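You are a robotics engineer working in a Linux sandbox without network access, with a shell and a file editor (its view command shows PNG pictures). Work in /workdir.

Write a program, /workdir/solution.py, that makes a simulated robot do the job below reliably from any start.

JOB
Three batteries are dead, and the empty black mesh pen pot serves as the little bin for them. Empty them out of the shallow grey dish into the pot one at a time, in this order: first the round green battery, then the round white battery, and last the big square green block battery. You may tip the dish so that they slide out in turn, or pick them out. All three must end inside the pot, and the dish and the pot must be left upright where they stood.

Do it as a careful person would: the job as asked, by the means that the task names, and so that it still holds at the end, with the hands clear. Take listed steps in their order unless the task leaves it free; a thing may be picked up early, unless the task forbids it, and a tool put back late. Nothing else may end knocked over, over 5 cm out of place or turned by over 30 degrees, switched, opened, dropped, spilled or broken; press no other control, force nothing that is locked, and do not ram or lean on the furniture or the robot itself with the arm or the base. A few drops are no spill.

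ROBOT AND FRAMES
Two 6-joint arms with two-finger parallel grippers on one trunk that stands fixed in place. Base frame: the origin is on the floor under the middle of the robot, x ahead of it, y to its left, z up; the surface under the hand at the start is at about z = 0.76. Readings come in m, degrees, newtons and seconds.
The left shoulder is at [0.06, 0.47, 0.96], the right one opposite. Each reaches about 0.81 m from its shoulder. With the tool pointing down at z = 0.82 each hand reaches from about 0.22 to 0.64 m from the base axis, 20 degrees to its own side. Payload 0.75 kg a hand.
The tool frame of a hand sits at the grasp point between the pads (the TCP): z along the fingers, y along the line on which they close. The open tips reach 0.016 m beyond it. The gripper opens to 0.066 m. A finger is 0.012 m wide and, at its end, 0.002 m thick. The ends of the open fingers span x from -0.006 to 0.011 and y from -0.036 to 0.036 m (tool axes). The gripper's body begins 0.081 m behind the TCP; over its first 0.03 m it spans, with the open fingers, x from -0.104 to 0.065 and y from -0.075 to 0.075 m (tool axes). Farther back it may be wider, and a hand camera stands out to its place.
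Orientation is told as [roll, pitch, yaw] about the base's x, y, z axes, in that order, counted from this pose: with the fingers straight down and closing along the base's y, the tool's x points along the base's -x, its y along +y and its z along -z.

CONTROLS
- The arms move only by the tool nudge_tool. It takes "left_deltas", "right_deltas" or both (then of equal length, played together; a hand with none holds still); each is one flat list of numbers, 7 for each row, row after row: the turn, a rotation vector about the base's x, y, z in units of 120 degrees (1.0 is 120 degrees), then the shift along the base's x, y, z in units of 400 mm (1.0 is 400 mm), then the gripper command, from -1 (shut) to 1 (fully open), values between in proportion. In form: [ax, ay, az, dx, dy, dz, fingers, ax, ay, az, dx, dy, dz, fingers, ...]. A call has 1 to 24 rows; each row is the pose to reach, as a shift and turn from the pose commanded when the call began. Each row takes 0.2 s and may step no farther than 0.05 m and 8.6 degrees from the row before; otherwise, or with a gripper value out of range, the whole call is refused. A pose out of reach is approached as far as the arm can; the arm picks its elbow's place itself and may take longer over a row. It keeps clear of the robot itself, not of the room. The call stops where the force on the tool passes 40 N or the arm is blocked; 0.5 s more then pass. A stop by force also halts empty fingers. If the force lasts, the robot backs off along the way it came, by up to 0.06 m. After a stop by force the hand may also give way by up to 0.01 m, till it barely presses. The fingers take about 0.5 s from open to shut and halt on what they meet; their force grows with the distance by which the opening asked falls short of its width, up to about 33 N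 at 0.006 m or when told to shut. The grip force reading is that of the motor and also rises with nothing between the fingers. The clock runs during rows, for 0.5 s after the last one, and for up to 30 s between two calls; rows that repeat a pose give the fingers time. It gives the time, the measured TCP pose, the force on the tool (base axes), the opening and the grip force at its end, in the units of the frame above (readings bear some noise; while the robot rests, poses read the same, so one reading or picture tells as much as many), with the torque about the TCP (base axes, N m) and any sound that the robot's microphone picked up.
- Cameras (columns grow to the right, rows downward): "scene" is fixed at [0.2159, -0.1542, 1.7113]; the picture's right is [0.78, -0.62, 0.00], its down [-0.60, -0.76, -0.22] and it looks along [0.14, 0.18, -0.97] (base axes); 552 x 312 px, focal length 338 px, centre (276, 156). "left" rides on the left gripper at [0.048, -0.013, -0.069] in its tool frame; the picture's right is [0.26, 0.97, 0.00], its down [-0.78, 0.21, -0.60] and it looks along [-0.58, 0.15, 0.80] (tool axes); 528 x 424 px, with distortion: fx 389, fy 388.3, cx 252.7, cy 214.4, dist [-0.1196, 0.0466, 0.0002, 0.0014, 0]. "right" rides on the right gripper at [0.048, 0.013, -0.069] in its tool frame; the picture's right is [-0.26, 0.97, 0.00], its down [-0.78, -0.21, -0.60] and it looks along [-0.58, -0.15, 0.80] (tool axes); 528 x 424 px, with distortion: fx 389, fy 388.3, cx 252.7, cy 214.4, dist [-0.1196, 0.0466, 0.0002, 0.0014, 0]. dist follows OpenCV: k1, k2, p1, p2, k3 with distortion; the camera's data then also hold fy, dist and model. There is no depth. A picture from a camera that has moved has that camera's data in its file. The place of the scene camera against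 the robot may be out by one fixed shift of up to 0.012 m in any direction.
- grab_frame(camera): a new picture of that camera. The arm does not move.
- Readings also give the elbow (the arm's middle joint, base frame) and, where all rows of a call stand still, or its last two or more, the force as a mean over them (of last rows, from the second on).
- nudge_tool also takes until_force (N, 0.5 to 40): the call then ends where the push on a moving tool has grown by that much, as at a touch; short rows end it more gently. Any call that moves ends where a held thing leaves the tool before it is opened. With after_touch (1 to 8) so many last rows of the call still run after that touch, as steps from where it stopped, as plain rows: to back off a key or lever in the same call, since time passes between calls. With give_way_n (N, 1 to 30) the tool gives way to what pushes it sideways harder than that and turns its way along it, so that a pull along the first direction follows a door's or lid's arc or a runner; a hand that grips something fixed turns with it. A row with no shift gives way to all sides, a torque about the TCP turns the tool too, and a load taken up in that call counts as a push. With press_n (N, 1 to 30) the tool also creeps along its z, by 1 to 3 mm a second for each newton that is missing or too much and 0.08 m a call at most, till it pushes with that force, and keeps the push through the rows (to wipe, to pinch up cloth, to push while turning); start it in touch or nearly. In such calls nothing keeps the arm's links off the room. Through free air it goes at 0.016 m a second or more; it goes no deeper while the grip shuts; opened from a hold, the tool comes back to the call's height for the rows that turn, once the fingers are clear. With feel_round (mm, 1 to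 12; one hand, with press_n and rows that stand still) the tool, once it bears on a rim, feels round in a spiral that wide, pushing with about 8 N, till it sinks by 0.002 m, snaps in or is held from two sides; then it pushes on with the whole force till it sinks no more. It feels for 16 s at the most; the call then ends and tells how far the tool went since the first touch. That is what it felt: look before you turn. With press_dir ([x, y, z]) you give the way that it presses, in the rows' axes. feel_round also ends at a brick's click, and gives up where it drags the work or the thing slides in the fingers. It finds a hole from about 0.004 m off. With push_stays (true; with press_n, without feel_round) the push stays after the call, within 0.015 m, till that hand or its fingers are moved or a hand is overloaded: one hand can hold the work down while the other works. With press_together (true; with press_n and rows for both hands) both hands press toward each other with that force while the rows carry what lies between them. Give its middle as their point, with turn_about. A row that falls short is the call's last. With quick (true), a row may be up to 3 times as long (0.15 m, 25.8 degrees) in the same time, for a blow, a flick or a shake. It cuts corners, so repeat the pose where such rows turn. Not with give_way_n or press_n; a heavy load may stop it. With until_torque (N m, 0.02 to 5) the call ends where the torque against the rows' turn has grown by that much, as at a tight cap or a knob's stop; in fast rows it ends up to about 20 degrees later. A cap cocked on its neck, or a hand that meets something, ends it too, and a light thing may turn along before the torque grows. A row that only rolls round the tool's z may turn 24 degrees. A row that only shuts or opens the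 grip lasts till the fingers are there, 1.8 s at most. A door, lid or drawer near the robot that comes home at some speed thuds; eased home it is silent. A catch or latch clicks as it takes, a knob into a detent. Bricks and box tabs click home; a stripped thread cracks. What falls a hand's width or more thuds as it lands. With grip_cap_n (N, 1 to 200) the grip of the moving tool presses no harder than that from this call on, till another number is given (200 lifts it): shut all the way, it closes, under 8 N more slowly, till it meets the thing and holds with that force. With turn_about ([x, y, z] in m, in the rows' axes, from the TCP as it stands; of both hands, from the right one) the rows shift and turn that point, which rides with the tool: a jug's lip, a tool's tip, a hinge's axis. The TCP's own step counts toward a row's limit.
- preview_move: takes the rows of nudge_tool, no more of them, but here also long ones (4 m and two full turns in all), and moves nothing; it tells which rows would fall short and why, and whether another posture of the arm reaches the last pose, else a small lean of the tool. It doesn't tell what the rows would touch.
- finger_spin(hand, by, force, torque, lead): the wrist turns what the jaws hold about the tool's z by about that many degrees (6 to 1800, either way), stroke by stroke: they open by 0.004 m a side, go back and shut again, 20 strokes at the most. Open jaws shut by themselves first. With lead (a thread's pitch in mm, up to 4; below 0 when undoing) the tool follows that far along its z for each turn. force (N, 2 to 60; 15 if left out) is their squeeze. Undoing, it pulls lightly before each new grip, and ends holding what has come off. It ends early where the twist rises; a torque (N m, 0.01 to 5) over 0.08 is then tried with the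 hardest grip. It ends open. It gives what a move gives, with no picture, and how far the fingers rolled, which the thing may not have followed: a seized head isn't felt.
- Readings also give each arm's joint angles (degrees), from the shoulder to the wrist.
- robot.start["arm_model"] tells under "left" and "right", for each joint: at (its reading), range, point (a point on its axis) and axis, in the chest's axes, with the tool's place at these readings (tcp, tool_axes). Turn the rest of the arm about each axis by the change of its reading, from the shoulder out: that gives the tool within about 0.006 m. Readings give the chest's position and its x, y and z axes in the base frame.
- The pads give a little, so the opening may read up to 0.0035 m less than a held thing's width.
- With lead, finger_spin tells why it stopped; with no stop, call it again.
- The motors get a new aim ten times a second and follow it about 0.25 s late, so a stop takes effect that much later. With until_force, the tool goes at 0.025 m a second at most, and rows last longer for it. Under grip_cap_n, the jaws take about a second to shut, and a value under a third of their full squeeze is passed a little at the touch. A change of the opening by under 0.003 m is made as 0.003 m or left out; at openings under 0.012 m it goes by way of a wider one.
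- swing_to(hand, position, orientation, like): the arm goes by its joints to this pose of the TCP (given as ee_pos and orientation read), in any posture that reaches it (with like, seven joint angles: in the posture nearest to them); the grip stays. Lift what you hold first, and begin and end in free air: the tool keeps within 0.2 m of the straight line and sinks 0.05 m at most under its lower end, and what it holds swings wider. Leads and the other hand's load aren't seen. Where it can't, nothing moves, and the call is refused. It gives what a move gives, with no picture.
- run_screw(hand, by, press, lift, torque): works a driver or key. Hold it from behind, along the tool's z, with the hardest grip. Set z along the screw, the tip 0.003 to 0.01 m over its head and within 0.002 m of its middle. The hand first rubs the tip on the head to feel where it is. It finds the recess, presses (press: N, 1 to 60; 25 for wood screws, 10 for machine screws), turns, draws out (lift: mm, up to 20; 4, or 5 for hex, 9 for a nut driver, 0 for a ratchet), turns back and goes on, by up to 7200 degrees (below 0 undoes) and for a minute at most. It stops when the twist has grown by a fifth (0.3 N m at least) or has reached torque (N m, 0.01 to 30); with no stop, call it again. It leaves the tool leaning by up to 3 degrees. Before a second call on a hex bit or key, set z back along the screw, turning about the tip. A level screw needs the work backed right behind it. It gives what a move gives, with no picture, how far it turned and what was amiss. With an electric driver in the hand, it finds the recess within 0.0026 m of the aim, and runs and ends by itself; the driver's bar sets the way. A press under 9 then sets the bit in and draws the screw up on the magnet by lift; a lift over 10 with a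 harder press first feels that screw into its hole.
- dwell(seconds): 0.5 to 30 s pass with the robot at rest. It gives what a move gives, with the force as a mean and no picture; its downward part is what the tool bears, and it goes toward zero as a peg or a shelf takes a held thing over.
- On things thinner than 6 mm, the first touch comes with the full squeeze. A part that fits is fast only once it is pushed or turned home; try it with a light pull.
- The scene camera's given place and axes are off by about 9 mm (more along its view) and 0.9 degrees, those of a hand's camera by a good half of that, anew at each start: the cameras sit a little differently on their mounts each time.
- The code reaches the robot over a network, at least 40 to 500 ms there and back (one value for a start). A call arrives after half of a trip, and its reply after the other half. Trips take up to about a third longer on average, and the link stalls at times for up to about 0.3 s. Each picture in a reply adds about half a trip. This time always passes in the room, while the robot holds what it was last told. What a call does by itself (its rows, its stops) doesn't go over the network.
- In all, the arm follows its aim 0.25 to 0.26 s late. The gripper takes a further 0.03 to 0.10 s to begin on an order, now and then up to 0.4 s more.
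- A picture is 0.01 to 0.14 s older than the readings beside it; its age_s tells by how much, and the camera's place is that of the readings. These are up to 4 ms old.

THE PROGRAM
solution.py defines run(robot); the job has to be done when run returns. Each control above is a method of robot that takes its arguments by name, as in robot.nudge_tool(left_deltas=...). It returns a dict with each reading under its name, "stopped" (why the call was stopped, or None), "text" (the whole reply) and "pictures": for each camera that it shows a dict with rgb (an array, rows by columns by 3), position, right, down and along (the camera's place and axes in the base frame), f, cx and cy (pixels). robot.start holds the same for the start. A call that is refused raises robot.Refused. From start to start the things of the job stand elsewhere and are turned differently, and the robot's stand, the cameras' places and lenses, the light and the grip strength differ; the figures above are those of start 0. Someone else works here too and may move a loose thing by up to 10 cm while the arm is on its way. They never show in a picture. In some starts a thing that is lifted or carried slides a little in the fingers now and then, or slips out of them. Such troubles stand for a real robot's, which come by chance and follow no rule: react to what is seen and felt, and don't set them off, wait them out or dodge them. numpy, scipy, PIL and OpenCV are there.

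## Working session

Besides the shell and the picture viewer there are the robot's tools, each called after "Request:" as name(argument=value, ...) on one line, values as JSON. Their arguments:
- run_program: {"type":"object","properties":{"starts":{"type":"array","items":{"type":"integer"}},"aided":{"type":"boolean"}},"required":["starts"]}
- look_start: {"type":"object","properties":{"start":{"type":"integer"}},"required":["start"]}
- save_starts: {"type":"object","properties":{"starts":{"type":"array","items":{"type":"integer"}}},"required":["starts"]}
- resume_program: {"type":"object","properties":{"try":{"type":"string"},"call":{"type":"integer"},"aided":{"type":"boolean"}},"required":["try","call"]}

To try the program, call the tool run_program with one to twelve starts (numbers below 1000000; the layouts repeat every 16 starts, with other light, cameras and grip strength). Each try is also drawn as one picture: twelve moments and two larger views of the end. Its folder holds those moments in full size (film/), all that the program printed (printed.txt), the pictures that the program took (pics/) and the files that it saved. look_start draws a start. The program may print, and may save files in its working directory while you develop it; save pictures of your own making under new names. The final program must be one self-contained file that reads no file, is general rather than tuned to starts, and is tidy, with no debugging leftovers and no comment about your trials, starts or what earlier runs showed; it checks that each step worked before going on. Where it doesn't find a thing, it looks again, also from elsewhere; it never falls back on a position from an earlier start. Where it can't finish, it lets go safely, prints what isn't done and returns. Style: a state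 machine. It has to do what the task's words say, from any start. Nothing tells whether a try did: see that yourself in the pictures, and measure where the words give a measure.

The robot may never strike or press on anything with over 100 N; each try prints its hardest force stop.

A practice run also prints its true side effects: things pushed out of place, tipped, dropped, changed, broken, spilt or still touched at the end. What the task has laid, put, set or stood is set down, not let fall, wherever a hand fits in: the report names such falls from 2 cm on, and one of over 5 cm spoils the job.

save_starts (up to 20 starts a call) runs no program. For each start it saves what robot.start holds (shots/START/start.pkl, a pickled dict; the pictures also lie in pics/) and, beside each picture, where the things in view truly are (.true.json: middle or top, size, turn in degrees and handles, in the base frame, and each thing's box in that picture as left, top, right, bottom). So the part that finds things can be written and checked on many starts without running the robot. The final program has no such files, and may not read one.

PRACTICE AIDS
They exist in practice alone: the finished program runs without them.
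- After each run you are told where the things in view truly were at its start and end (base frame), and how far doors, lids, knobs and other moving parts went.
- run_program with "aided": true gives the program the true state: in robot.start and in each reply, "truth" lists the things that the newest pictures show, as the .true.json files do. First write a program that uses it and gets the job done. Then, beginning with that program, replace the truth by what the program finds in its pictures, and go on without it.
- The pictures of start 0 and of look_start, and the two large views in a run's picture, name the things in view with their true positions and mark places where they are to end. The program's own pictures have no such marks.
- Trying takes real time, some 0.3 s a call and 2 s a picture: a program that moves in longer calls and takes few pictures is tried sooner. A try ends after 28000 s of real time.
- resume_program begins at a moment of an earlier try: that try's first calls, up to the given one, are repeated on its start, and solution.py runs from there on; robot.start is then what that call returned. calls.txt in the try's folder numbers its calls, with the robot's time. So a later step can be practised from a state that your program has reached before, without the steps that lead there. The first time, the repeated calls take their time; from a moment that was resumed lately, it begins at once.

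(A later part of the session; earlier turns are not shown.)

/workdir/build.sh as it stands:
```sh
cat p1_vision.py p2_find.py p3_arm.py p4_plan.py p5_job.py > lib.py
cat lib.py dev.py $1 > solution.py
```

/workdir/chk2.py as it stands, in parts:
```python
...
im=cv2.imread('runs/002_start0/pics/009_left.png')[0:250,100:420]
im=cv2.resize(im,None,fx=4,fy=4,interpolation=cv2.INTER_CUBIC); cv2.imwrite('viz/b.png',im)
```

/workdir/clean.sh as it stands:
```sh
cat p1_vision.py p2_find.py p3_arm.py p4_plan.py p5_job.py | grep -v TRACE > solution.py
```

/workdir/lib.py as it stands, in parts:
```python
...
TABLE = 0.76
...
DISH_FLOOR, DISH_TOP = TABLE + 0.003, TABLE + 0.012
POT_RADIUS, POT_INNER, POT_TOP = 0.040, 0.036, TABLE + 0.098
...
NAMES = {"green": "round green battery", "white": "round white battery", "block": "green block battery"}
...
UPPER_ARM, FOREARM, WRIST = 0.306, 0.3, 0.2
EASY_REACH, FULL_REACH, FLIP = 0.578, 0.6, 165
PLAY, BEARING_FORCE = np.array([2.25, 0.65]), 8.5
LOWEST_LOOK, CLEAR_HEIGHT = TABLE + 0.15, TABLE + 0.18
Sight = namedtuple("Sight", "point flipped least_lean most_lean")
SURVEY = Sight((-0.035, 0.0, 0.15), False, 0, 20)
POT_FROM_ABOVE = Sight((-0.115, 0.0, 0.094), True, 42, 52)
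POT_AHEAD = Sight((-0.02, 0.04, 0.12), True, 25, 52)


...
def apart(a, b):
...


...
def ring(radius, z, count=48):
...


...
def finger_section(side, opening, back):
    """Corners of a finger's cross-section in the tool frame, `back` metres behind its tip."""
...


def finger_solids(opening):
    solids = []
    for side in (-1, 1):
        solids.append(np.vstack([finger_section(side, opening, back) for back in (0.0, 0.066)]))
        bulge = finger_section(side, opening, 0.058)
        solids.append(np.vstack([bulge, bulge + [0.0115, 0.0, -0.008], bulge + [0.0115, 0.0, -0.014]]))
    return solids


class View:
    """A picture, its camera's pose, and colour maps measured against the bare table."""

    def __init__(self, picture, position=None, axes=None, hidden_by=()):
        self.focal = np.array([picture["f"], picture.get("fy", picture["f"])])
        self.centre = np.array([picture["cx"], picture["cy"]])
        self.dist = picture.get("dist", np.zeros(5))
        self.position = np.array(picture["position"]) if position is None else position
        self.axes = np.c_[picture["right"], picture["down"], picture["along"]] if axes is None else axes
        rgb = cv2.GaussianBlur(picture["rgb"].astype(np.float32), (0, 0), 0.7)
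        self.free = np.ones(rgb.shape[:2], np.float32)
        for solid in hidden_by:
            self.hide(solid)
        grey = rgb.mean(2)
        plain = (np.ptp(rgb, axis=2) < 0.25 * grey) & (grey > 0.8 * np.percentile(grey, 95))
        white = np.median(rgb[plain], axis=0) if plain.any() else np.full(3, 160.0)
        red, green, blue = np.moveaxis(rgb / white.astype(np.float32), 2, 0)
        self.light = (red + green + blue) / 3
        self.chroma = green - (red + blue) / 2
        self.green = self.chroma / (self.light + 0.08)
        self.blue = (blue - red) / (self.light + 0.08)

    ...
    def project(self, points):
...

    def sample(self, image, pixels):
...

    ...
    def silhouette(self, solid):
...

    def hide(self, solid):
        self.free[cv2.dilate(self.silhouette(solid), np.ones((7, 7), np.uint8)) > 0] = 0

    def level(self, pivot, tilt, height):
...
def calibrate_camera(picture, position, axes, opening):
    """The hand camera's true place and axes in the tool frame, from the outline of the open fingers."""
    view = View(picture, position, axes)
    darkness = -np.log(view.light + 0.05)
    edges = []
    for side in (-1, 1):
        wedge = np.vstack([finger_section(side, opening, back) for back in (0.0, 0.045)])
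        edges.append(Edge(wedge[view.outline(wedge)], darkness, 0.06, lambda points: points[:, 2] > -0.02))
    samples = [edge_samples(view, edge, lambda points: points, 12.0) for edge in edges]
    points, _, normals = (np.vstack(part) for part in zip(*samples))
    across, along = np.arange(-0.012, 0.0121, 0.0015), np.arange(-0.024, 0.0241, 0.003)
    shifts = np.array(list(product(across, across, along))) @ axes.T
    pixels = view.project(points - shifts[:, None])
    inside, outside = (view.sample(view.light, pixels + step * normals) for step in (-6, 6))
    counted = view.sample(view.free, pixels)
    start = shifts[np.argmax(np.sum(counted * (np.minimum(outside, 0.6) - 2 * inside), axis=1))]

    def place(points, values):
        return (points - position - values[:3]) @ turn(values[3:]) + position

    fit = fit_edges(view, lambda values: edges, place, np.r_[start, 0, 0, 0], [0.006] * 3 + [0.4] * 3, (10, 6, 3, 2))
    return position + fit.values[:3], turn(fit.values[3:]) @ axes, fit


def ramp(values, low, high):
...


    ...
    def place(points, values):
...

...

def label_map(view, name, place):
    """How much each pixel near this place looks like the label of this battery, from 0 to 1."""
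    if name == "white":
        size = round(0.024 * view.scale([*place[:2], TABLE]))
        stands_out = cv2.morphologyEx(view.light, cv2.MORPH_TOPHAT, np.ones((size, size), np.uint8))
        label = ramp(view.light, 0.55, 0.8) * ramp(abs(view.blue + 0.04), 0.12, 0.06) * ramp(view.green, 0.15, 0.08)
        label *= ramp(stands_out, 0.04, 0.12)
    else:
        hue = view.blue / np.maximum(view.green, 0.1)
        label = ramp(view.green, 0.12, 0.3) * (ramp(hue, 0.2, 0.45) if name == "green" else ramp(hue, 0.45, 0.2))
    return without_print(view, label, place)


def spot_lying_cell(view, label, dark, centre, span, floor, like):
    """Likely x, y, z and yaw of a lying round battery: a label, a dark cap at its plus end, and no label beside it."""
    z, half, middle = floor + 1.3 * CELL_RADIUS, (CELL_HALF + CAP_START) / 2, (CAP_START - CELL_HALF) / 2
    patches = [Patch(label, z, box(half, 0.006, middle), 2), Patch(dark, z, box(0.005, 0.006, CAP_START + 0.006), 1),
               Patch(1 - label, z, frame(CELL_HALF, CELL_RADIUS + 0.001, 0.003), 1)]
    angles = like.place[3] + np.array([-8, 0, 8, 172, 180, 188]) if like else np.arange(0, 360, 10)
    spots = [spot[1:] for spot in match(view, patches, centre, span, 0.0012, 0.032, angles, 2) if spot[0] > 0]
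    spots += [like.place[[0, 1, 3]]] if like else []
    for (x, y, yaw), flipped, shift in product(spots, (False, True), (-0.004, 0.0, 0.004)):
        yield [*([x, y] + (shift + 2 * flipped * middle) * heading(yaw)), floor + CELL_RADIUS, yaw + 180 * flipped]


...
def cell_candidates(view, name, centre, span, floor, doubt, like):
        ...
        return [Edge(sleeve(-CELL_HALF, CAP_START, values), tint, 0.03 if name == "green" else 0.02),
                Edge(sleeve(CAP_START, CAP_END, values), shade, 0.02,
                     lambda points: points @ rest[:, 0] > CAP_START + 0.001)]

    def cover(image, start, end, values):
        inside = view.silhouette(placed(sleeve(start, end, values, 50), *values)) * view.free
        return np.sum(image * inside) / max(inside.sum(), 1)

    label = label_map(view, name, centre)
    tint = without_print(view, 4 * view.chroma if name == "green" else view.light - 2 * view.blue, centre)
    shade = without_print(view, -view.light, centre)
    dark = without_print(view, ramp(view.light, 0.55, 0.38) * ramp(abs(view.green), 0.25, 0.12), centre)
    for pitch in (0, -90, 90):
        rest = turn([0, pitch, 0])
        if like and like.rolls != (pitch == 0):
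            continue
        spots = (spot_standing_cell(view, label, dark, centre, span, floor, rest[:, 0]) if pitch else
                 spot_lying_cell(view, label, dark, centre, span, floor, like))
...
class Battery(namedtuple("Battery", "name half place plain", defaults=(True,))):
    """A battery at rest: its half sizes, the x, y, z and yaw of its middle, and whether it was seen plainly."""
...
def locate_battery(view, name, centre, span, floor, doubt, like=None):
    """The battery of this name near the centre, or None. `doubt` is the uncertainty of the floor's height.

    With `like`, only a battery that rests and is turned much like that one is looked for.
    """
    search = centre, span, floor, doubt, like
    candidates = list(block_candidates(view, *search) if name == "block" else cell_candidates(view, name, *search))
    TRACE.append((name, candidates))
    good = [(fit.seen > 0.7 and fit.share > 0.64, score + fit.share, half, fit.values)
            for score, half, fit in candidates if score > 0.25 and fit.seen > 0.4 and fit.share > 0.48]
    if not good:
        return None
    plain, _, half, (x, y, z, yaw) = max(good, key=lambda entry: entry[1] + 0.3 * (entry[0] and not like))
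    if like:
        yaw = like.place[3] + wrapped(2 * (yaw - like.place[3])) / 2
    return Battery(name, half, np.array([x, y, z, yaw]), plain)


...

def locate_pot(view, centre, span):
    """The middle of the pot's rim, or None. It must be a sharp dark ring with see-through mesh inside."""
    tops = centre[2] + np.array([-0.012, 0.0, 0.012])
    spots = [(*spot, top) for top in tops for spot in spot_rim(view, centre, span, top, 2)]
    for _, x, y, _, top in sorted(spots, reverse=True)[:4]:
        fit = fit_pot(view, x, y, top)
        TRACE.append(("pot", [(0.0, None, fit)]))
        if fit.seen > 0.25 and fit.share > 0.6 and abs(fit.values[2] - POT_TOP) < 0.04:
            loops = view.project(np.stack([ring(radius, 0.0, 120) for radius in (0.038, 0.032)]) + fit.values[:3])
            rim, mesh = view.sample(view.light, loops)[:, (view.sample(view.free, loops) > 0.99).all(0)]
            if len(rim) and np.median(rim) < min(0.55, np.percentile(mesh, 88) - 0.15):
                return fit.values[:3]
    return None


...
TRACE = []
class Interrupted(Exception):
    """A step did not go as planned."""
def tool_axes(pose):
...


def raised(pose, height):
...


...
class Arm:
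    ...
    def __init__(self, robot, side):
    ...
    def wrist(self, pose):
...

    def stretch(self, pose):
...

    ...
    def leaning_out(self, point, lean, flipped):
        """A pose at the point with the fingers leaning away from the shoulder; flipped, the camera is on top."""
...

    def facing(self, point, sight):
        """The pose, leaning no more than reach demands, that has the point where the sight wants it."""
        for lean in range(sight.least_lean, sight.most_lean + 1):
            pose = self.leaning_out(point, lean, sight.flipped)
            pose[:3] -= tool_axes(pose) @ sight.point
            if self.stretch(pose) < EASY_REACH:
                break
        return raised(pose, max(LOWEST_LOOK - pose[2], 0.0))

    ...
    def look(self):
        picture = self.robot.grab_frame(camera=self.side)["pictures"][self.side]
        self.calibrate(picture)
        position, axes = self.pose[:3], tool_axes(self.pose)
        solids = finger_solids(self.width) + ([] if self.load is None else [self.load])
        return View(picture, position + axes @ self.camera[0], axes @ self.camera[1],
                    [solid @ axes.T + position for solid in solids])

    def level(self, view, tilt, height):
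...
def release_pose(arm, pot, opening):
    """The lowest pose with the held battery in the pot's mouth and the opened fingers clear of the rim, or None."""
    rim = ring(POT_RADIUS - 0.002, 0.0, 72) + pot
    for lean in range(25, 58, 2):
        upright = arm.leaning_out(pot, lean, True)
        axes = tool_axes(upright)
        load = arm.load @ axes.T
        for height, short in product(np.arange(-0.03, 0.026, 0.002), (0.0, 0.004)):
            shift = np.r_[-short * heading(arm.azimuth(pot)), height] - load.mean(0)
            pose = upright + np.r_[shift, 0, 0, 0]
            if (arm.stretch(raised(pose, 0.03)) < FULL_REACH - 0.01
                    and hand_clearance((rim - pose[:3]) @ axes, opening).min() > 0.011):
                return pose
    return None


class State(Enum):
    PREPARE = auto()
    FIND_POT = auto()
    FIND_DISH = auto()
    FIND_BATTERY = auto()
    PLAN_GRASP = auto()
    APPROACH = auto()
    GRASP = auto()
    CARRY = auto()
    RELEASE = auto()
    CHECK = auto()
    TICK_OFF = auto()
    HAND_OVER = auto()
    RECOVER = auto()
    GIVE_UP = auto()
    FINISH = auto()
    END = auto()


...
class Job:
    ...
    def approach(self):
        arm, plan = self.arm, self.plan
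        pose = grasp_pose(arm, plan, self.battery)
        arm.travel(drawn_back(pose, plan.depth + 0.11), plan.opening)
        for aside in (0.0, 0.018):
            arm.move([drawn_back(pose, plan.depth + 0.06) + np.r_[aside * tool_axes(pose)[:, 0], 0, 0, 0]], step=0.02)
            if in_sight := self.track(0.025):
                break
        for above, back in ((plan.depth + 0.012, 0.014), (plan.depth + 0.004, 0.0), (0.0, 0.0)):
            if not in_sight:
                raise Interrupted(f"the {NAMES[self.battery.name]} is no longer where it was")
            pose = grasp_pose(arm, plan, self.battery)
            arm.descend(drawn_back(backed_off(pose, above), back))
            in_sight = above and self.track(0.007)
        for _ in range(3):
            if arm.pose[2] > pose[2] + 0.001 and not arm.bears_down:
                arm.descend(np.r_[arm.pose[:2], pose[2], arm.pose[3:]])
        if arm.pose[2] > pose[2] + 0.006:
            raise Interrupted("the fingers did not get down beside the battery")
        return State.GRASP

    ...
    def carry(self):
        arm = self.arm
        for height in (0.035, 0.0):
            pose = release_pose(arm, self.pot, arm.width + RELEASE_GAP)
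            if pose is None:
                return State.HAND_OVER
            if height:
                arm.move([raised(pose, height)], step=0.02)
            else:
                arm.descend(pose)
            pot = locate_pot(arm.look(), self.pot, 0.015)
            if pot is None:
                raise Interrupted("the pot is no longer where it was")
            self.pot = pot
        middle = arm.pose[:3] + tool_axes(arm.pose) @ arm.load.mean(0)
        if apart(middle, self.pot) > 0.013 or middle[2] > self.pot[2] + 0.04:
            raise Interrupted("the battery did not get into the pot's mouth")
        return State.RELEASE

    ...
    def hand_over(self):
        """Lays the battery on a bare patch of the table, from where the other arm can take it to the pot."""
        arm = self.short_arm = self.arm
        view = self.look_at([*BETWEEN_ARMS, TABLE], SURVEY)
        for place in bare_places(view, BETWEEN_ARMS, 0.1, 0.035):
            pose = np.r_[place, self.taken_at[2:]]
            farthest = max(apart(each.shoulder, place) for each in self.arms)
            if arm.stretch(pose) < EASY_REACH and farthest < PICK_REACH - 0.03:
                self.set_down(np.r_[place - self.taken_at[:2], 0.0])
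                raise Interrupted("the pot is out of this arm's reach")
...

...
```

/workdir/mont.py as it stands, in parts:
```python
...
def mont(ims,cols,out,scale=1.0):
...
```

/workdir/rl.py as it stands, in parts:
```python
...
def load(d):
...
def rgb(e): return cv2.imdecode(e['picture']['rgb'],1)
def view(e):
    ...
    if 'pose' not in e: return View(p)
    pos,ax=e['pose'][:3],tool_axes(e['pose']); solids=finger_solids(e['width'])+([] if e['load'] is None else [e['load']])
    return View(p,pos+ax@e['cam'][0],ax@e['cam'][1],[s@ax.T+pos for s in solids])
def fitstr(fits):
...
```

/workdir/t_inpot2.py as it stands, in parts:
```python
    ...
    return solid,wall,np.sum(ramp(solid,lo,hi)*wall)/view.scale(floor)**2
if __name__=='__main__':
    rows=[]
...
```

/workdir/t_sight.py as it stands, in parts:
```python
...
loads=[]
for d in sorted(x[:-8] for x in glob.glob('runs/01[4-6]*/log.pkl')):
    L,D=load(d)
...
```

```bash
cd /workdir; python3 - <<'E'
def sub(fn, pairs):
    p=open(fn).read()
    for old,new in pairs:
        assert p.count(old)==1,(fn,old,p.count(old))
        p=p.replace(old,new)
    open(fn,'w').write(p)
sub('p1_vision.py',[
('''EASY_REACH, FULL_REACH, FLIP = 0.578, 0.6, 165
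''','''# Distances from shoulder to wrist. Beyond the easy reach, joint friction reads almost as high as the force limit.
EASY_REACH, LONG_REACH, FULL_REACH, FLIP = 0.566, 0.578, 0.6, 165
'''),
('''POT_FROM_ABOVE = Sight((-0.115, 0.0, 0.094), True, 42, 52)
POT_AHEAD = Sight((-0.02, 0.04, 0.12), True, 25, 52)
''','''POT_FROM_ABOVE = Sight((-0.115, 0.0, 0.094), True, 42, 58)
POT_PAST_LOAD = Sight((0.0, 0.07, 0.12), True, 25, 58)
'''),
('''def finger_solids(opening):
    solids = []
    for side in (-1, 1):
        solids.append(np.vstack([finger_section(side, opening, back) for back in (0.0, 0.066)]))
        bulge = finger_section(side, opening, 0.058)
        solids.append(np.vstack([bulge, bulge + [0.0115, 0.0, -0.008], bulge + [0.0115, 0.0, -0.014]]))
    return solids
''','''def finger_wedge(side, opening, length):
    return np.vstack([finger_section(side, opening, back) for back in (0.0, length)])


def finger_root(side, opening):
    section = finger_section(side, opening, 0.058)
    return np.vstack([section, section + [0.0115, 0.0, -0.008], section + [0.0115, 0.0, -0.014]])
'''),
('''    def __init__(self, picture, position=None, axes=None, hidden_by=()):''','''    def __init__(self, picture, position=None, axes=None):'''),
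('''        for solid in hidden_by:
            self.hide(solid)
''',''),
('''    def hide(self, solid):
        self.free[cv2.dilate(self.silhouette(solid), np.ones((7, 7), np.uint8)) > 0] = 0
''','''    def hide(self, solid, where=1):
        self.free[cv2.dilate(self.silhouette(solid) * where, np.ones((7, 7), np.uint8)) > 0] = 0

    def hide_hand(self, position, axes, opening, load):
        """Hides the fingers and their load. The roots are too near for a sure outline, so the picture must agree."""
        dark = cv2.morphologyEx((self.light < 0.6).astype(np.uint8), cv2.MORPH_OPEN, np.ones((25, 25), np.uint8))
        for side in (-1, 1):
            self.hide(finger_wedge(side, opening, 0.066) @ axes.T + position)
            self.hide(finger_root(side, opening) @ axes.T + position, dark)
        if load is not None:
            self.hide(load @ axes.T + position)

    def shows(self, points):
        return self.sample(self.free, self.project(points)) > 0.99
'''),
('''        wedge = np.vstack([finger_section(side, opening, back) for back in (0.0, 0.045)])
''','''        wedge = finger_wedge(side, opening, 0.045)
'''),
])
sub('p2_find.py',[
('''def locate_pot(view, centre, span):
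    """The middle of the pot's rim, or None. It must be a sharp dark ring with see-through mesh inside."""
''','''def locate_pot(view, centre, span, least_seen=0.25):
    """The middle of the pot's rim, or None. It must be a sharp dark ring with see-through mesh inside."""
'''),
('''        if fit.seen > 0.25 and fit.share > 0.6 and abs(fit.values[2] - POT_TOP) < 0.04:
            loops = view.project(np.stack([ring(radius, 0.0, 120) for radius in (0.038, 0.032)]) + fit.values[:3])
            rim, mesh = view.sample(view.light, loops)[:, (view.sample(view.free, loops) > 0.99).all(0)]
''','''        if fit.seen > least_seen and fit.share > max(0.6, 1.1 - 2 * fit.seen) and abs(fit.values[2] - POT_TOP) < 0.04:
            loops = np.stack([ring(radius, 0.0, 120) for radius in (0.038, 0.032)]) + fit.values[:3]
            rim, mesh = view.sample(view.light, view.project(loops))[:, view.shows(loops).all(0)]
'''),
])
sub('p3_arm.py',[
('''        solids = finger_solids(self.width) + ([] if self.load is None else [self.load])
        return View(picture, position + axes @ self.camera[0], axes @ self.camera[1],
                    [solid @ axes.T + position for solid in solids])
''','''        view = View(picture, position + axes @ self.camera[0], axes @ self.camera[1])
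        view.hide_hand(position, axes, self.width, self.load)
        return view
'''),
('''        for lean in range(sight.least_lean, sight.most_lean + 1):
            pose = self.leaning_out(point, lean, sight.flipped)
            pose[:3] -= tool_axes(pose) @ sight.point
''','''        mirror = [1, -np.sign(self.mount[0][1]), 1]
        for lean in range(sight.least_lean, sight.most_lean + 1):
            pose = self.leaning_out(point, lean, sight.flipped)
            pose[:3] -= tool_axes(pose) @ np.multiply(sight.point, mirror)
'''),
])
p=open('p4_plan.py').read().replace('EASY_REACH','LONG_REACH'); open('p4_plan.py','w').write(p)
sub('p4_plan.py',[
('''        load = arm.load @ axes.T
''','''        load, reach = arm.load @ axes.T, EASY_REACH + 0.004 * max(lean - 50, 0)
'''),
('''            if (arm.stretch(raised(pose, 0.03)) < FULL_REACH - 0.01
''','''            if (arm.stretch(raised(pose, 0.035)) < reach
'''),
])
sub('p5_job.py',[
('POT_AHEAD','POT_PAST_LOAD'),
('arm.stretch(pose) < EASY_REACH','arm.stretch(pose) < LONG_REACH'),
('''            pot = locate_pot(arm.look(), self.pot, 0.015)
            if pot is None:
                raise Interrupted("the pot is no longer where it was")
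            self.pot = pot
''','''            view = arm.look()
            pot = locate_pot(view, self.pot, 0.018, 0.1)
            if pot is not None:
                self.pot = pot
            elif view.shows(ring(POT_RADIUS, 0.0) + self.pot).mean() > 0.2:
                raise Interrupted("the pot does not show where it was")
'''),
('''                raise Interrupted(f"the {NAMES[self.battery.name]} is no longer where it was")''','''                raise Interrupted(f"the {NAMES[self.battery.name]} does not show where it was")'''),
])
sub('rl.py',[('''    pos,ax=e['pose'][:3],tool_axes(e['pose']); solids=finger_solids(e['width'])+([] if e['load'] is None else [e['load']])
    return View(p,pos+ax@e['cam'][0],ax@e['cam'][1],[s@ax.T+pos for s in solids])''','''    pos,ax=e['pose'][:3],tool_axes(e['pose'])
    v=View(p,pos+ax@e['cam'][0],ax@e['cam'][1]); v.hide_hand(pos,ax,e['width'],e['load']); return v''')])
E
awk 'length>120{print FILENAME": "FNR": "length}' p[1-5]_*.py
cat p1_vision.py p2_find.py p3_arm.py p4_plan.py p5_job.py > lib.py
cat > t_mask.py <<'E'
from rl import *
from mont import mont
items=[]; diffs=[]
for d in sorted(x[:-8] for x in glob.glob('runs/01[4-6]*/log.pkl')+glob.glob('runs/02*/log.pkl')):
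    L,D=load(d); prev=None
    for k,e in L:
        if k=='picture' and 'pose' in e and (e['load'] is not None):
            v=view(e); st=e['state']['name'].upper()
            if st=='CARRY' and prev is not None:
                p=locate_pot(v,prev,.018,.1); f=TRACE[-1][1][0][2]
                diffs.append((d[5:],e['call'],p is not None,f.seen,f.share,*(abs(p-prev) if p is not None else [np.nan]*3)))
                prev=p if p is not None else prev
            if st=='FIND_POT': prev=e['state']['pot']
            pos,ax=e['pose'][:3],tool_axes(e['pose']); f=v.free.copy()
            for s in(-1,1): v.hide(finger_root(s,e['width'])@ax.T+pos)
            items.append(((f-v.free).sum(),d,e,f))
A=np.array([x[2:] for x in diffs],float); print(len(A),'found',A[:,0].sum(),'seen',np.percentile(A[:,1],[0,5,50]).round(2).tolist(),'share',np.percentile(A[:,2],[0,5,50]).round(2).tolist(),'diff mm',np.nanpercentile(A[:,3:],[50,95,100],axis=0)*1e3)
print([x[:5] for x in diffs if not x[2]])
items.sort(key=lambda x:-x[0]); ims=[]; used=set()
for a,d,e,f in items:
    if d in used: continue
    used.add(d); im=rgb(e)[...,::-1].copy(); c,_=cv2.findContours((f==0).astype(np.uint8),cv2.RETR_LIST,cv2.CHAIN_APPROX_NONE); cv2.drawContours(im,c,-1,(0,0,255),2); cv2.putText(im,d[-3:]+' %d'%a,(4,410),0,.9,(0,255,255),2); ims.append(im)
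mont(ims[:8],4,'viz/b.png',0.6)
E
python3 t_mask.py
```

```text
129 found 129.0 seen [0.29, 0.34, 0.56] share [0.77, 0.95, 1.0] diff mm [[ 1.3  0.7  1. ]
 [ 4.8  6.3  3.9]
 [ 7.4  8.2 14.3]]
[]
```

View /workdir/viz/b.png

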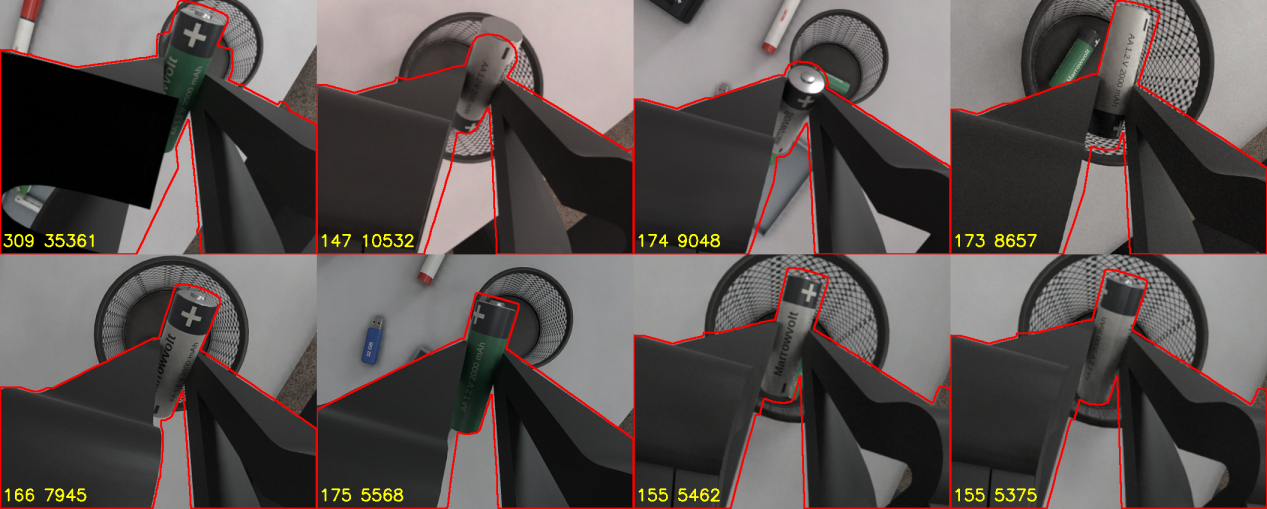

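```bash
cd /workdir; python3 - <<'E'
import cv2,sys,glob,json,numpy as np
from mont import mont
ims=[]
for f in sorted(glob.glob('runs/019_start303/pics/*_left.png')):
    n=int(f.split('/')[-1][:3])
    if 33<n<62:
        i=cv2.imread(f); cv2.putText(i,str(n),(4,i.shape[0]-8),0,0.9,(0,255,255),2); ims.append(i)
mont(ims[:8],4,'viz/b.png',0.6)
E
python3 ana.py 'runs/020_start303' 28 40 | cut -c1-200; cat > t_track.py <<'E'
from rl import *
rows=[]
for d in sorted(x[:-8] for x in sum((glob.glob(g+'/log.pkl') for g in sys.argv[1].split(',')),[])):
    L,D=load(d)
    for k,e in L:
        if k=='picture' and e['state'] and e['state']['name'].upper()=='APPROACH':
            n,t=e['fits'][0]
            if t:
                s,h,f=max(t,key=lambda x:x[0]+x[2][3]); rows.append((round(float(f[3]),2),round(float(f[2]),2),round(float(s),2),n,d[5:],e['call']))
for n in NAMES:
    R=sorted(r for r in rows if r[3]==n); print(n,len(R),np.percentile([r[0] for r in R],[2,10,50]).round(2).tolist(),R[:6])
E
python3 t_track.py 'runs/01[2-6]*,runs/02*'
```

```text
== runs/020_start303
  29 pic dish 0.44/0.90/0.86 pot 0.00/0.30/0.36 pot 0.00/0.33/0.36 pot 0.00/0.09/0.48 pot 0.00/0.08/0.47 white 0.50/1.00/0.81 block 0.89/1.00/0.98 
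  32 pic white 0.50/1.00/0.91 
  33 desc miss [-1.5  1.8  0.4 -0.2 -0.2  0.3] Fz 3.8 
  34 pic white 0.50/1.00/0.87 
  35 desc miss [-0.5 -1.2  0.6  0.1  0.1 -0.1] Fz 5.1 
  36 pic white 0.50/1.00/0.91 
  37 desc miss [ 1.3 -0.5  0.4  0.3  0.2 -0.1] Fz 5.9 
37 APPROACH left -> GRASP  cost 0.12 open 36 axes [180.   0. -21.] half [25.4  7.2  7.2] at [466.9  51.8 768.4 179.1]
  40 pic pot 0.00/0.55/1.00 
green 201 [0.64, 0.78, 0.91] [(0.55, 0.75, 0.5, 'green', '014_start153', 28), (0.58, 0.64, 0.5, 'green', '014_start153', 26), (0.61, 0.78, 0.5, 'green', '012_start150', 24), (0.64, 0.81, 0.5, 'green', '014_start153', 24), (0.64, 0.99, 0.5, 'green', '012_start150', 28), (0.65, 1.0, 0.5, 'green', '012_start147', 38)]
white 200 [0.38, 0.66, 0.89] [(0.25, 1.0, 0.5, 'white', '014_start147', 180), (0.26, 0.9, 0.5, 'white', '014_start147', 144), (0.3, 0.89, 0.5, 'white', '014_start147', 154), (0.3, 1.0, 0.45, 'white', '014_start147', 116), (0.38, 1.0, 0.43, 'white', '014_start147', 246), (0.4, 0.88, 0.39, 'white', '014_start147', 212)]
block 164 [0.31, 0.67, 0.96] [(0.27, 0.85, 0.33, 'block', '015_start147', 124), (0.28, 0.64, 0.16, 'block', '015_start147', 160), (0.3, 0.75, 0.31, 'block', '015_start147', 156), (0.31, 0.84, 0.31, 'block', '015_start147', 116), (0.31, 0.85, 0.32, 'block', '015_start147', 108), (0.32, 1.0, 0.26, 'block', '012_start146', 163)]
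```

View /workdir/viz/b.png

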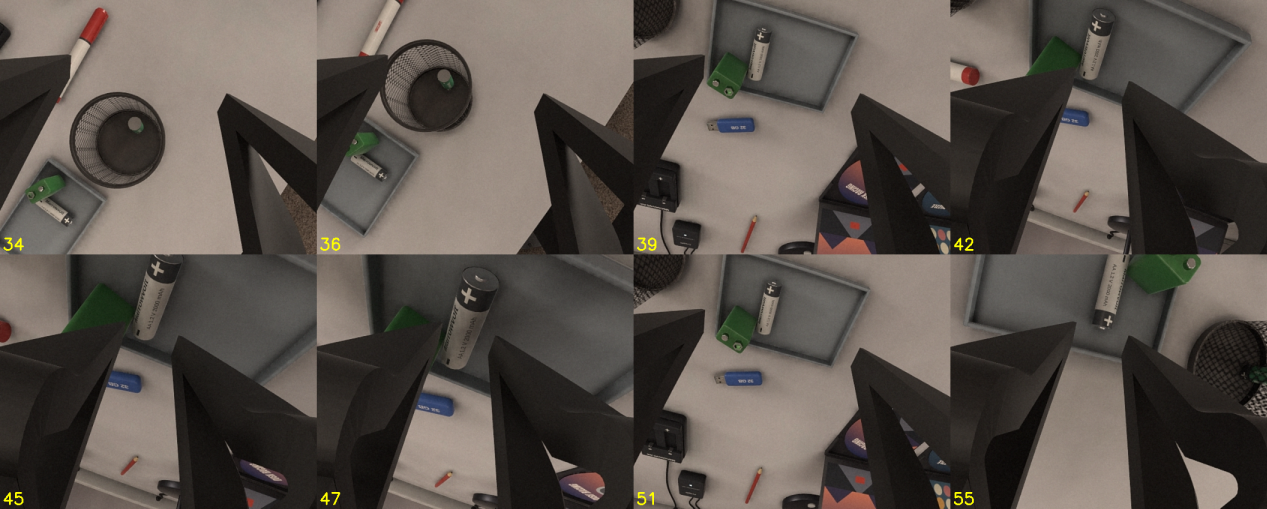

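```bash
cd /workdir; cat > t_303.py <<'E'
from rl import *
import json
from mont import mont
L,D=load('runs/020_start303')
e=[e for k,e in L if k=='picture' and 'pose' in e][-1]
cam=e['cam']; p=e['picture']; ax=tool_axes(e['pose']+e['bias']); pos=(e['pose']+e['bias'])[:3]
mount=((p['position']-pos)@ax, ax.T@np.c_[p['right'],p['down'],p['along']])
ims=[]
for n in (10,14,16,19,24,39,42,45,47):
    f=f'runs/019_start303/pics/{n:03d}_left'
    try: j=json.load(open(f+'.json'))
    except: print('no',n); continue
    im=cv2.imread(f+'.png'); A=np.c_[j['right'],j['down'],j['along']]@mount[1].T; P=j['position']-A@mount[0]
    v=View(dict(j,rgb=im[...,::-1]),P+A@cam[0],A@cam[1]); v.hide_hand(P,A,.066 if n in(10,39) else .024,None)
    if n>30:
        c=np.array([.469,.04,.77])
        if n==39: like=locate_battery(v,'white',c,.1,DISH_FLOOR,.006)
        else: b=locate_battery(v,'white',like.place,.025,like.place[2]-like.half[2],.004,like)
        print(n,like.place*1e3,sorted([(round(float(f.share),2),round(float(f.seen),2),round(float(s),2)) for s,h,f in TRACE[-1][1]])[-3:])
        px=v.project(like.place[None,:3])[0].astype(int); print('   light',np.percentile(v.light[px[1]-12:px[1]+12,px[0]-8:px[0]+8],[10,50,90]).round(2).tolist(),'blue',np.median(v.blue[px[1]-12:px[1]+12,px[0]-8:px[0]+8]))
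        if n>40: im=cv2.cvtColor((label_map(v,'white',like.place)*255).astype(np.uint8),cv2.COLOR_GRAY2BGR)
    if n!=39: cv2.putText(im,str(n),(4,410),0,.9,(0,255,255),2); ims.append(im)
mont(ims[:8],4,'viz/b.png',0.6)
E
ls runs/019_start303/pics | grep left.png | head -9 | tr '\n' ' '; python3 t_303.py
```

```text
000_left.png 007_left.png 010_left.png 013_left.png 016_left.png 018_left.png 025_left.png 027_left.png 029_left.png no 14
no 19
no 24
39 [   471.8     16.3    770.5 180336.9] [(0.83, 1.0, 0.5), (0.83, 1.0, 0.5), (0.83, 1.0, 0.5)]
   light [0.77, 0.99, 1.07] blue -0.02051093
42 [   471.8     16.3    770.5 180336.9] [(0.86, 1.0, 0.5), (0.88, 1.0, 0.5), (0.89, 1.0, 0.5)]
   light [0.61, 0.97, 1.04] blue -0.016996589
45 [   471.8     16.3    770.5 180336.9] [(0.81, 0.95, 0.5), (0.82, 0.95, 0.5), (0.85, 0.97, 0.5)]
   light [0.41, 0.76, 0.95] blue -0.009206297
47 [   471.8     16.3    770.5 180336.9] [(0.23, 0.76, 0.16), (0.26, 0.73, 0.1), (0.27, 0.83, 0.13)]
   light [0.32, 0.57, 0.7] blue -0.0030956152
```

View /workdir/viz/b.png

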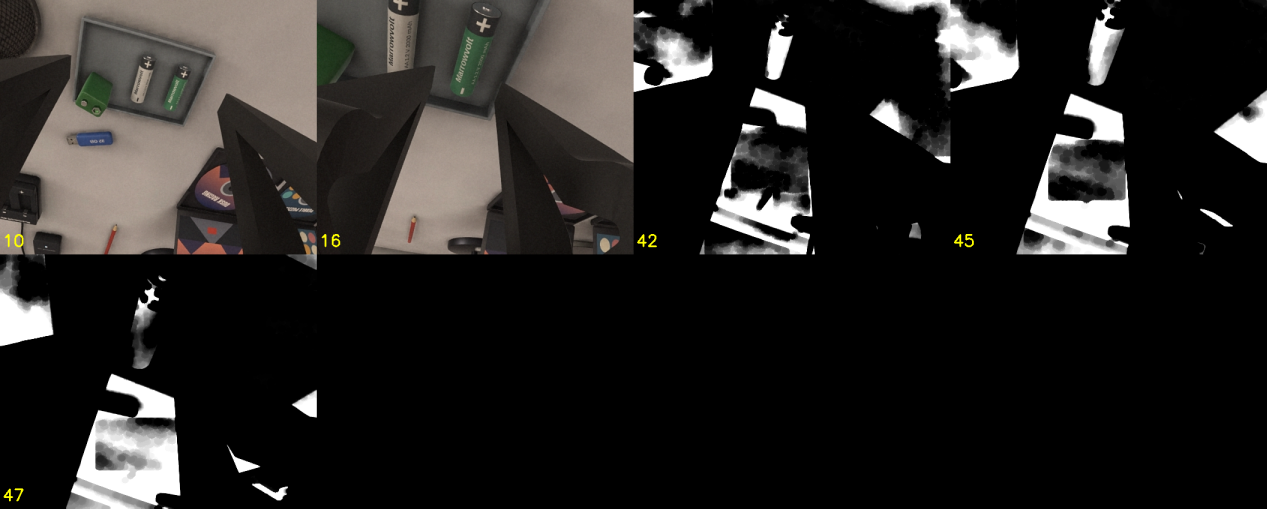

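```bash
cd /workdir; cat > t_white.py <<'E'
from rl import *
import lib, re
from multiprocessing import Pool
src=open('lib.py').read(); a=src.index('def label_map'); b=src.index('def spot_lying_cell')
VAR=[(0.55,0.8),(0.42,0.64)]
def setv(v): exec(re.sub(r'ramp\(view.light, [\d.]+, [\d.]+\)','ramp(view.light, %s, %s)'%v,src[a:b]),lib.__dict__)
def one(d):
    L,D=load(d); out=[]; like=None
    for k,e in L:
        if k=='state' and e['name']=='PLAN_GRASP' and e['battery']: like=Battery(*e['battery'])
        if k!='picture' or 'pose' not in e or not e['state']: continue
        st=e['state']['name'].upper(); t=np.array(e['T']['white']['centre'])
        if st=='APPROACH' and like and like.name=='white':
            v=view(e); r=[]
            for var in VAR:
                setv(var); b=locate_battery(v,'white',like.place,.012,like.place[2]-like.half[2],.004,like); r.append(b)
                sc=max([min(c[0],.5) for c in TRACE[-1][1]],default=0); r.append(sc)
            out.append(('track',d[5:],e['call'],r[0] is not None,r[2] is not None,r[1],r[3],r[0] and r[2] and np.linalg.norm(r[0].place[:3]-r[2].place[:3])))
            like=r[0] or r[2] or like
        if st in('FIND_DISH','FIND_BATTERY') and 'white' in e['state']['todo']:
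            v=view(e); c=e['pose'][:3]+tool_axes(e['pose'])@SURVEY.point; r=[]
            v.hide(np.vstack([ring(POT_RADIUS, z) for z in (TABLE, POT_TOP)]) + [*e['T']['pot']['centre'][:2], 0])
            for var in VAR:
                setv(var); b=locate_battery(v,'white',c,.12,DISH_FLOOR,.006)
                r.append('none' if not b else ('ok' if apart(b.place,t)<.03 else 'FALSE')+('' if b.plain else '?'))
            out.append(('survey',d[5:],e['call'],*r))
    return out
if __name__=='__main__':
    from collections import Counter
    R=sum(Pool(2).map(one,sorted(x[:-8] for x in glob.glob('runs/01[4-6]*/log.pkl')+glob.glob('runs/02*/log.pkl'))),[])
    T=[r for r in R if r[0]=='track']; print(Counter((r[3],r[4]) for r in T),'score pct',np.percentile([r[5:7] for r in T],[2,10,25],axis=0).round(2).tolist(),'max diff',max(r[7] or 0 for r in T))
    S=[r for r in R if r[0]=='survey']; print(Counter(r[3:] for r in S)); print([r[1:] for r in S if r[3]!=r[4]])
E
time python3 t_white.py; cp lib.py /tmp/lib0.py; sed -i 's/label = ramp(view.light, 0.55, 0.8) \* ramp(abs(view.blue + 0.04)/label = ramp(view.light, 0.42, 0.64) * ramp(abs(view.blue + 0.04)/' lib.py; python3 t_inpot2.py | cut -c1-330; cp /tmp/lib0.py lib.py
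```

```text
Counter({(True, True): 141, (False, False): 4, (False, True): 3, (True, False): 2}) score pct [[0.5, 0.5], [0.5, 0.5], [0.5, 0.5]] max diff 0.0011944725877427943
Counter({('ok', 'ok'): 106, ('none', 'none'): 93, ('ok?', 'ok?'): 12, ('FALSE?', 'FALSE?'): 2, ('none', 'ok?'): 1, ('none', 'FALSE'): 1})
[('014_start147', 132, 'none', 'ok?'), ('015_start165', 37, 'none', 'FALSE')]
empty: old white max 9.339970622540157 wall pct [0.  0.  2.5 5.4] wmax [0.52, 0.66, 0.75, 0.78, 0.81]
1 101 [(192, 0, '014_start145', 60), (200, 0, '017_start207', 34), (202, 0, '015_start175', 47), (207, 0, '018_start213', 32), (208, 0, '014_start145', 41), (215, 0, '014_start145', 56), (216, 0, '009_start130', 28), (227, 16, '009_start130', 32), (241, 0, '018_start214', 32)]
2 80 [(121, 22, '014_start145', 102), (160, 162, '018_start214', 63), (181, 93, '018_start214', 59), (368, 7, '018_start213', 57), (408, 11, '014_start145', 81), (410, 19, '014_start145', 98), (412, -1, '016_start164', 85), (416, 26, '014_start145', 100), (463, 30, '015_start161', 126)]
3 38 [(569, 2, '012_start148', 112), (900, 0, '013_start151', 158), (905, -14, '014_start150', 122), (1020, 0, '016_start173', 129), (1024, 0, '017_start207', 86), (1064, 4, '014_start157', 120), (1074, 0, '015_start175', 123), (1079, -1, '018_start3218', 86), (1083, 24, '015_start147', 189)]
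null 96 [(3, 42, 2, '015_start147', 165), (4, 0, 1, '014_start147', 185), (4, 20, 2, '015_start147', 147), (5, 0, 1, '014_start147', 77), (103, 28, 1, '014_start153', 74)] [(1, 39, 2, '015_start147', 149), (3, 40, 2, '015_start147', 133), (3, 42, 2, '015_start147', 165), (1, 69, 2, '018_start214', 63)]
real	1m55.290s
user	3m45.838s
sys	0m1.804s
```

```bash
cd /workdir; python3 - <<'E'
def sub(fn, pairs):
    p=open(fn).read()
    for old,new in pairs:
        assert p.count(old)==1,(fn,old,p.count(old))
        p=p.replace(old,new)
    open(fn,'w').write(p)
sub('t_303.py',[("else: b=locate_battery(v,'white',like.place,.025,like.place[2]-like.half[2],.004,like)","else: b=locate_battery(v,'white',like.place,.025 if n==42 else .007,like.place[2]-like.half[2],.004,like); like=b or like; print(b is not None)")])
E
python3 t_303.py | tail -9
python3 - <<'E'
def sub(fn, pairs):
    p=open(fn).read()
    for old,new in pairs:
        assert p.count(old)==1,(fn,old,p.count(old))
        p=p.replace(old,new)
    open(fn,'w').write(p)
sub('/workdir/p2_find.py',[
('''def label_map(view, name, place):
    """How much each pixel near this place looks like the label of this battery, from 0 to 1."""
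''','''def label_map(view, name, place, shaded=False):
    """How much each pixel near this place looks like the label of this battery, from 0 to 1."""
'''),
('''        label = ramp(view.light, 0.55, 0.8) * ramp(abs(view.blue + 0.04), 0.12, 0.06) * ramp(view.green, 0.15, 0.08)
        label *= ramp(stands_out, 0.04, 0.12)
''','''        label = ramp(view.light / (0.78 if shaded else 1.0), 0.55, 0.8) * ramp(stands_out, 0.04, 0.12)
        label *= ramp(abs(view.blue + 0.04), 0.12, 0.06) * ramp(view.green, 0.15, 0.08)
'''),
('''    label = label_map(view, name, centre)
''','''    label = label_map(view, name, centre, shaded=like is not None)
'''),
('''    With `like`, only a battery that rests and is turned much like that one is looked for.
''','''    With `like`, the hand is close above and shades it, and it must rest and be turned much like that one.
'''),
])
E
cat p1_vision.py p2_find.py p3_arm.py p4_plan.py p5_job.py > lib.py;  python3 t_303.py | tail -9
```

```text
True
42 [   470.4     19.8    772.2 180249.2] [(0.86, 1.0, 0.5), (0.88, 1.0, 0.5), (0.89, 1.0, 0.5)]
   light [0.72, 0.97, 1.04] blue -0.0236355
True
45 [   469.      21.5    772.8 180006.5] [(0.82, 0.95, 0.5), (0.82, 0.95, 0.5), (0.82, 0.95, 0.5)]
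   light [0.68, 0.83, 0.9] blue -0.035696946
False
47 [   469.      21.5    772.8 180006.5] [(0.82, 1.0, 0.14), (0.82, 1.0, 0.14), (0.82, 1.0, 0.15)]
   light [0.54, 0.62, 0.68] blue -0.03188497
True
42 [   470.4     19.8    772.2 180249.2] [(0.86, 1.0, 0.5), (0.88, 1.0, 0.5), (0.89, 1.0, 0.5)]
   light [0.72, 0.97, 1.04] blue -0.0236355
True
45 [   469.      21.5    772.8 180016.9] [(0.82, 0.95, 0.5), (0.82, 0.95, 0.5), (0.82, 0.95, 0.5)]
   light [0.68, 0.83, 0.9] blue -0.035696946
True
47 [   468.8     22.     772.9 180018.3] [(0.81, 1.0, 0.5), (0.82, 1.0, 0.5), (0.82, 1.0, 0.5)]
   light [0.52, 0.61, 0.66] blue -0.033472702
```

```bash
cd /workdir; awk 'length>120{print FILENAME": "FNR": "length}' p[1-5]_*.py; sh build.sh
```

```text
(no output)
```

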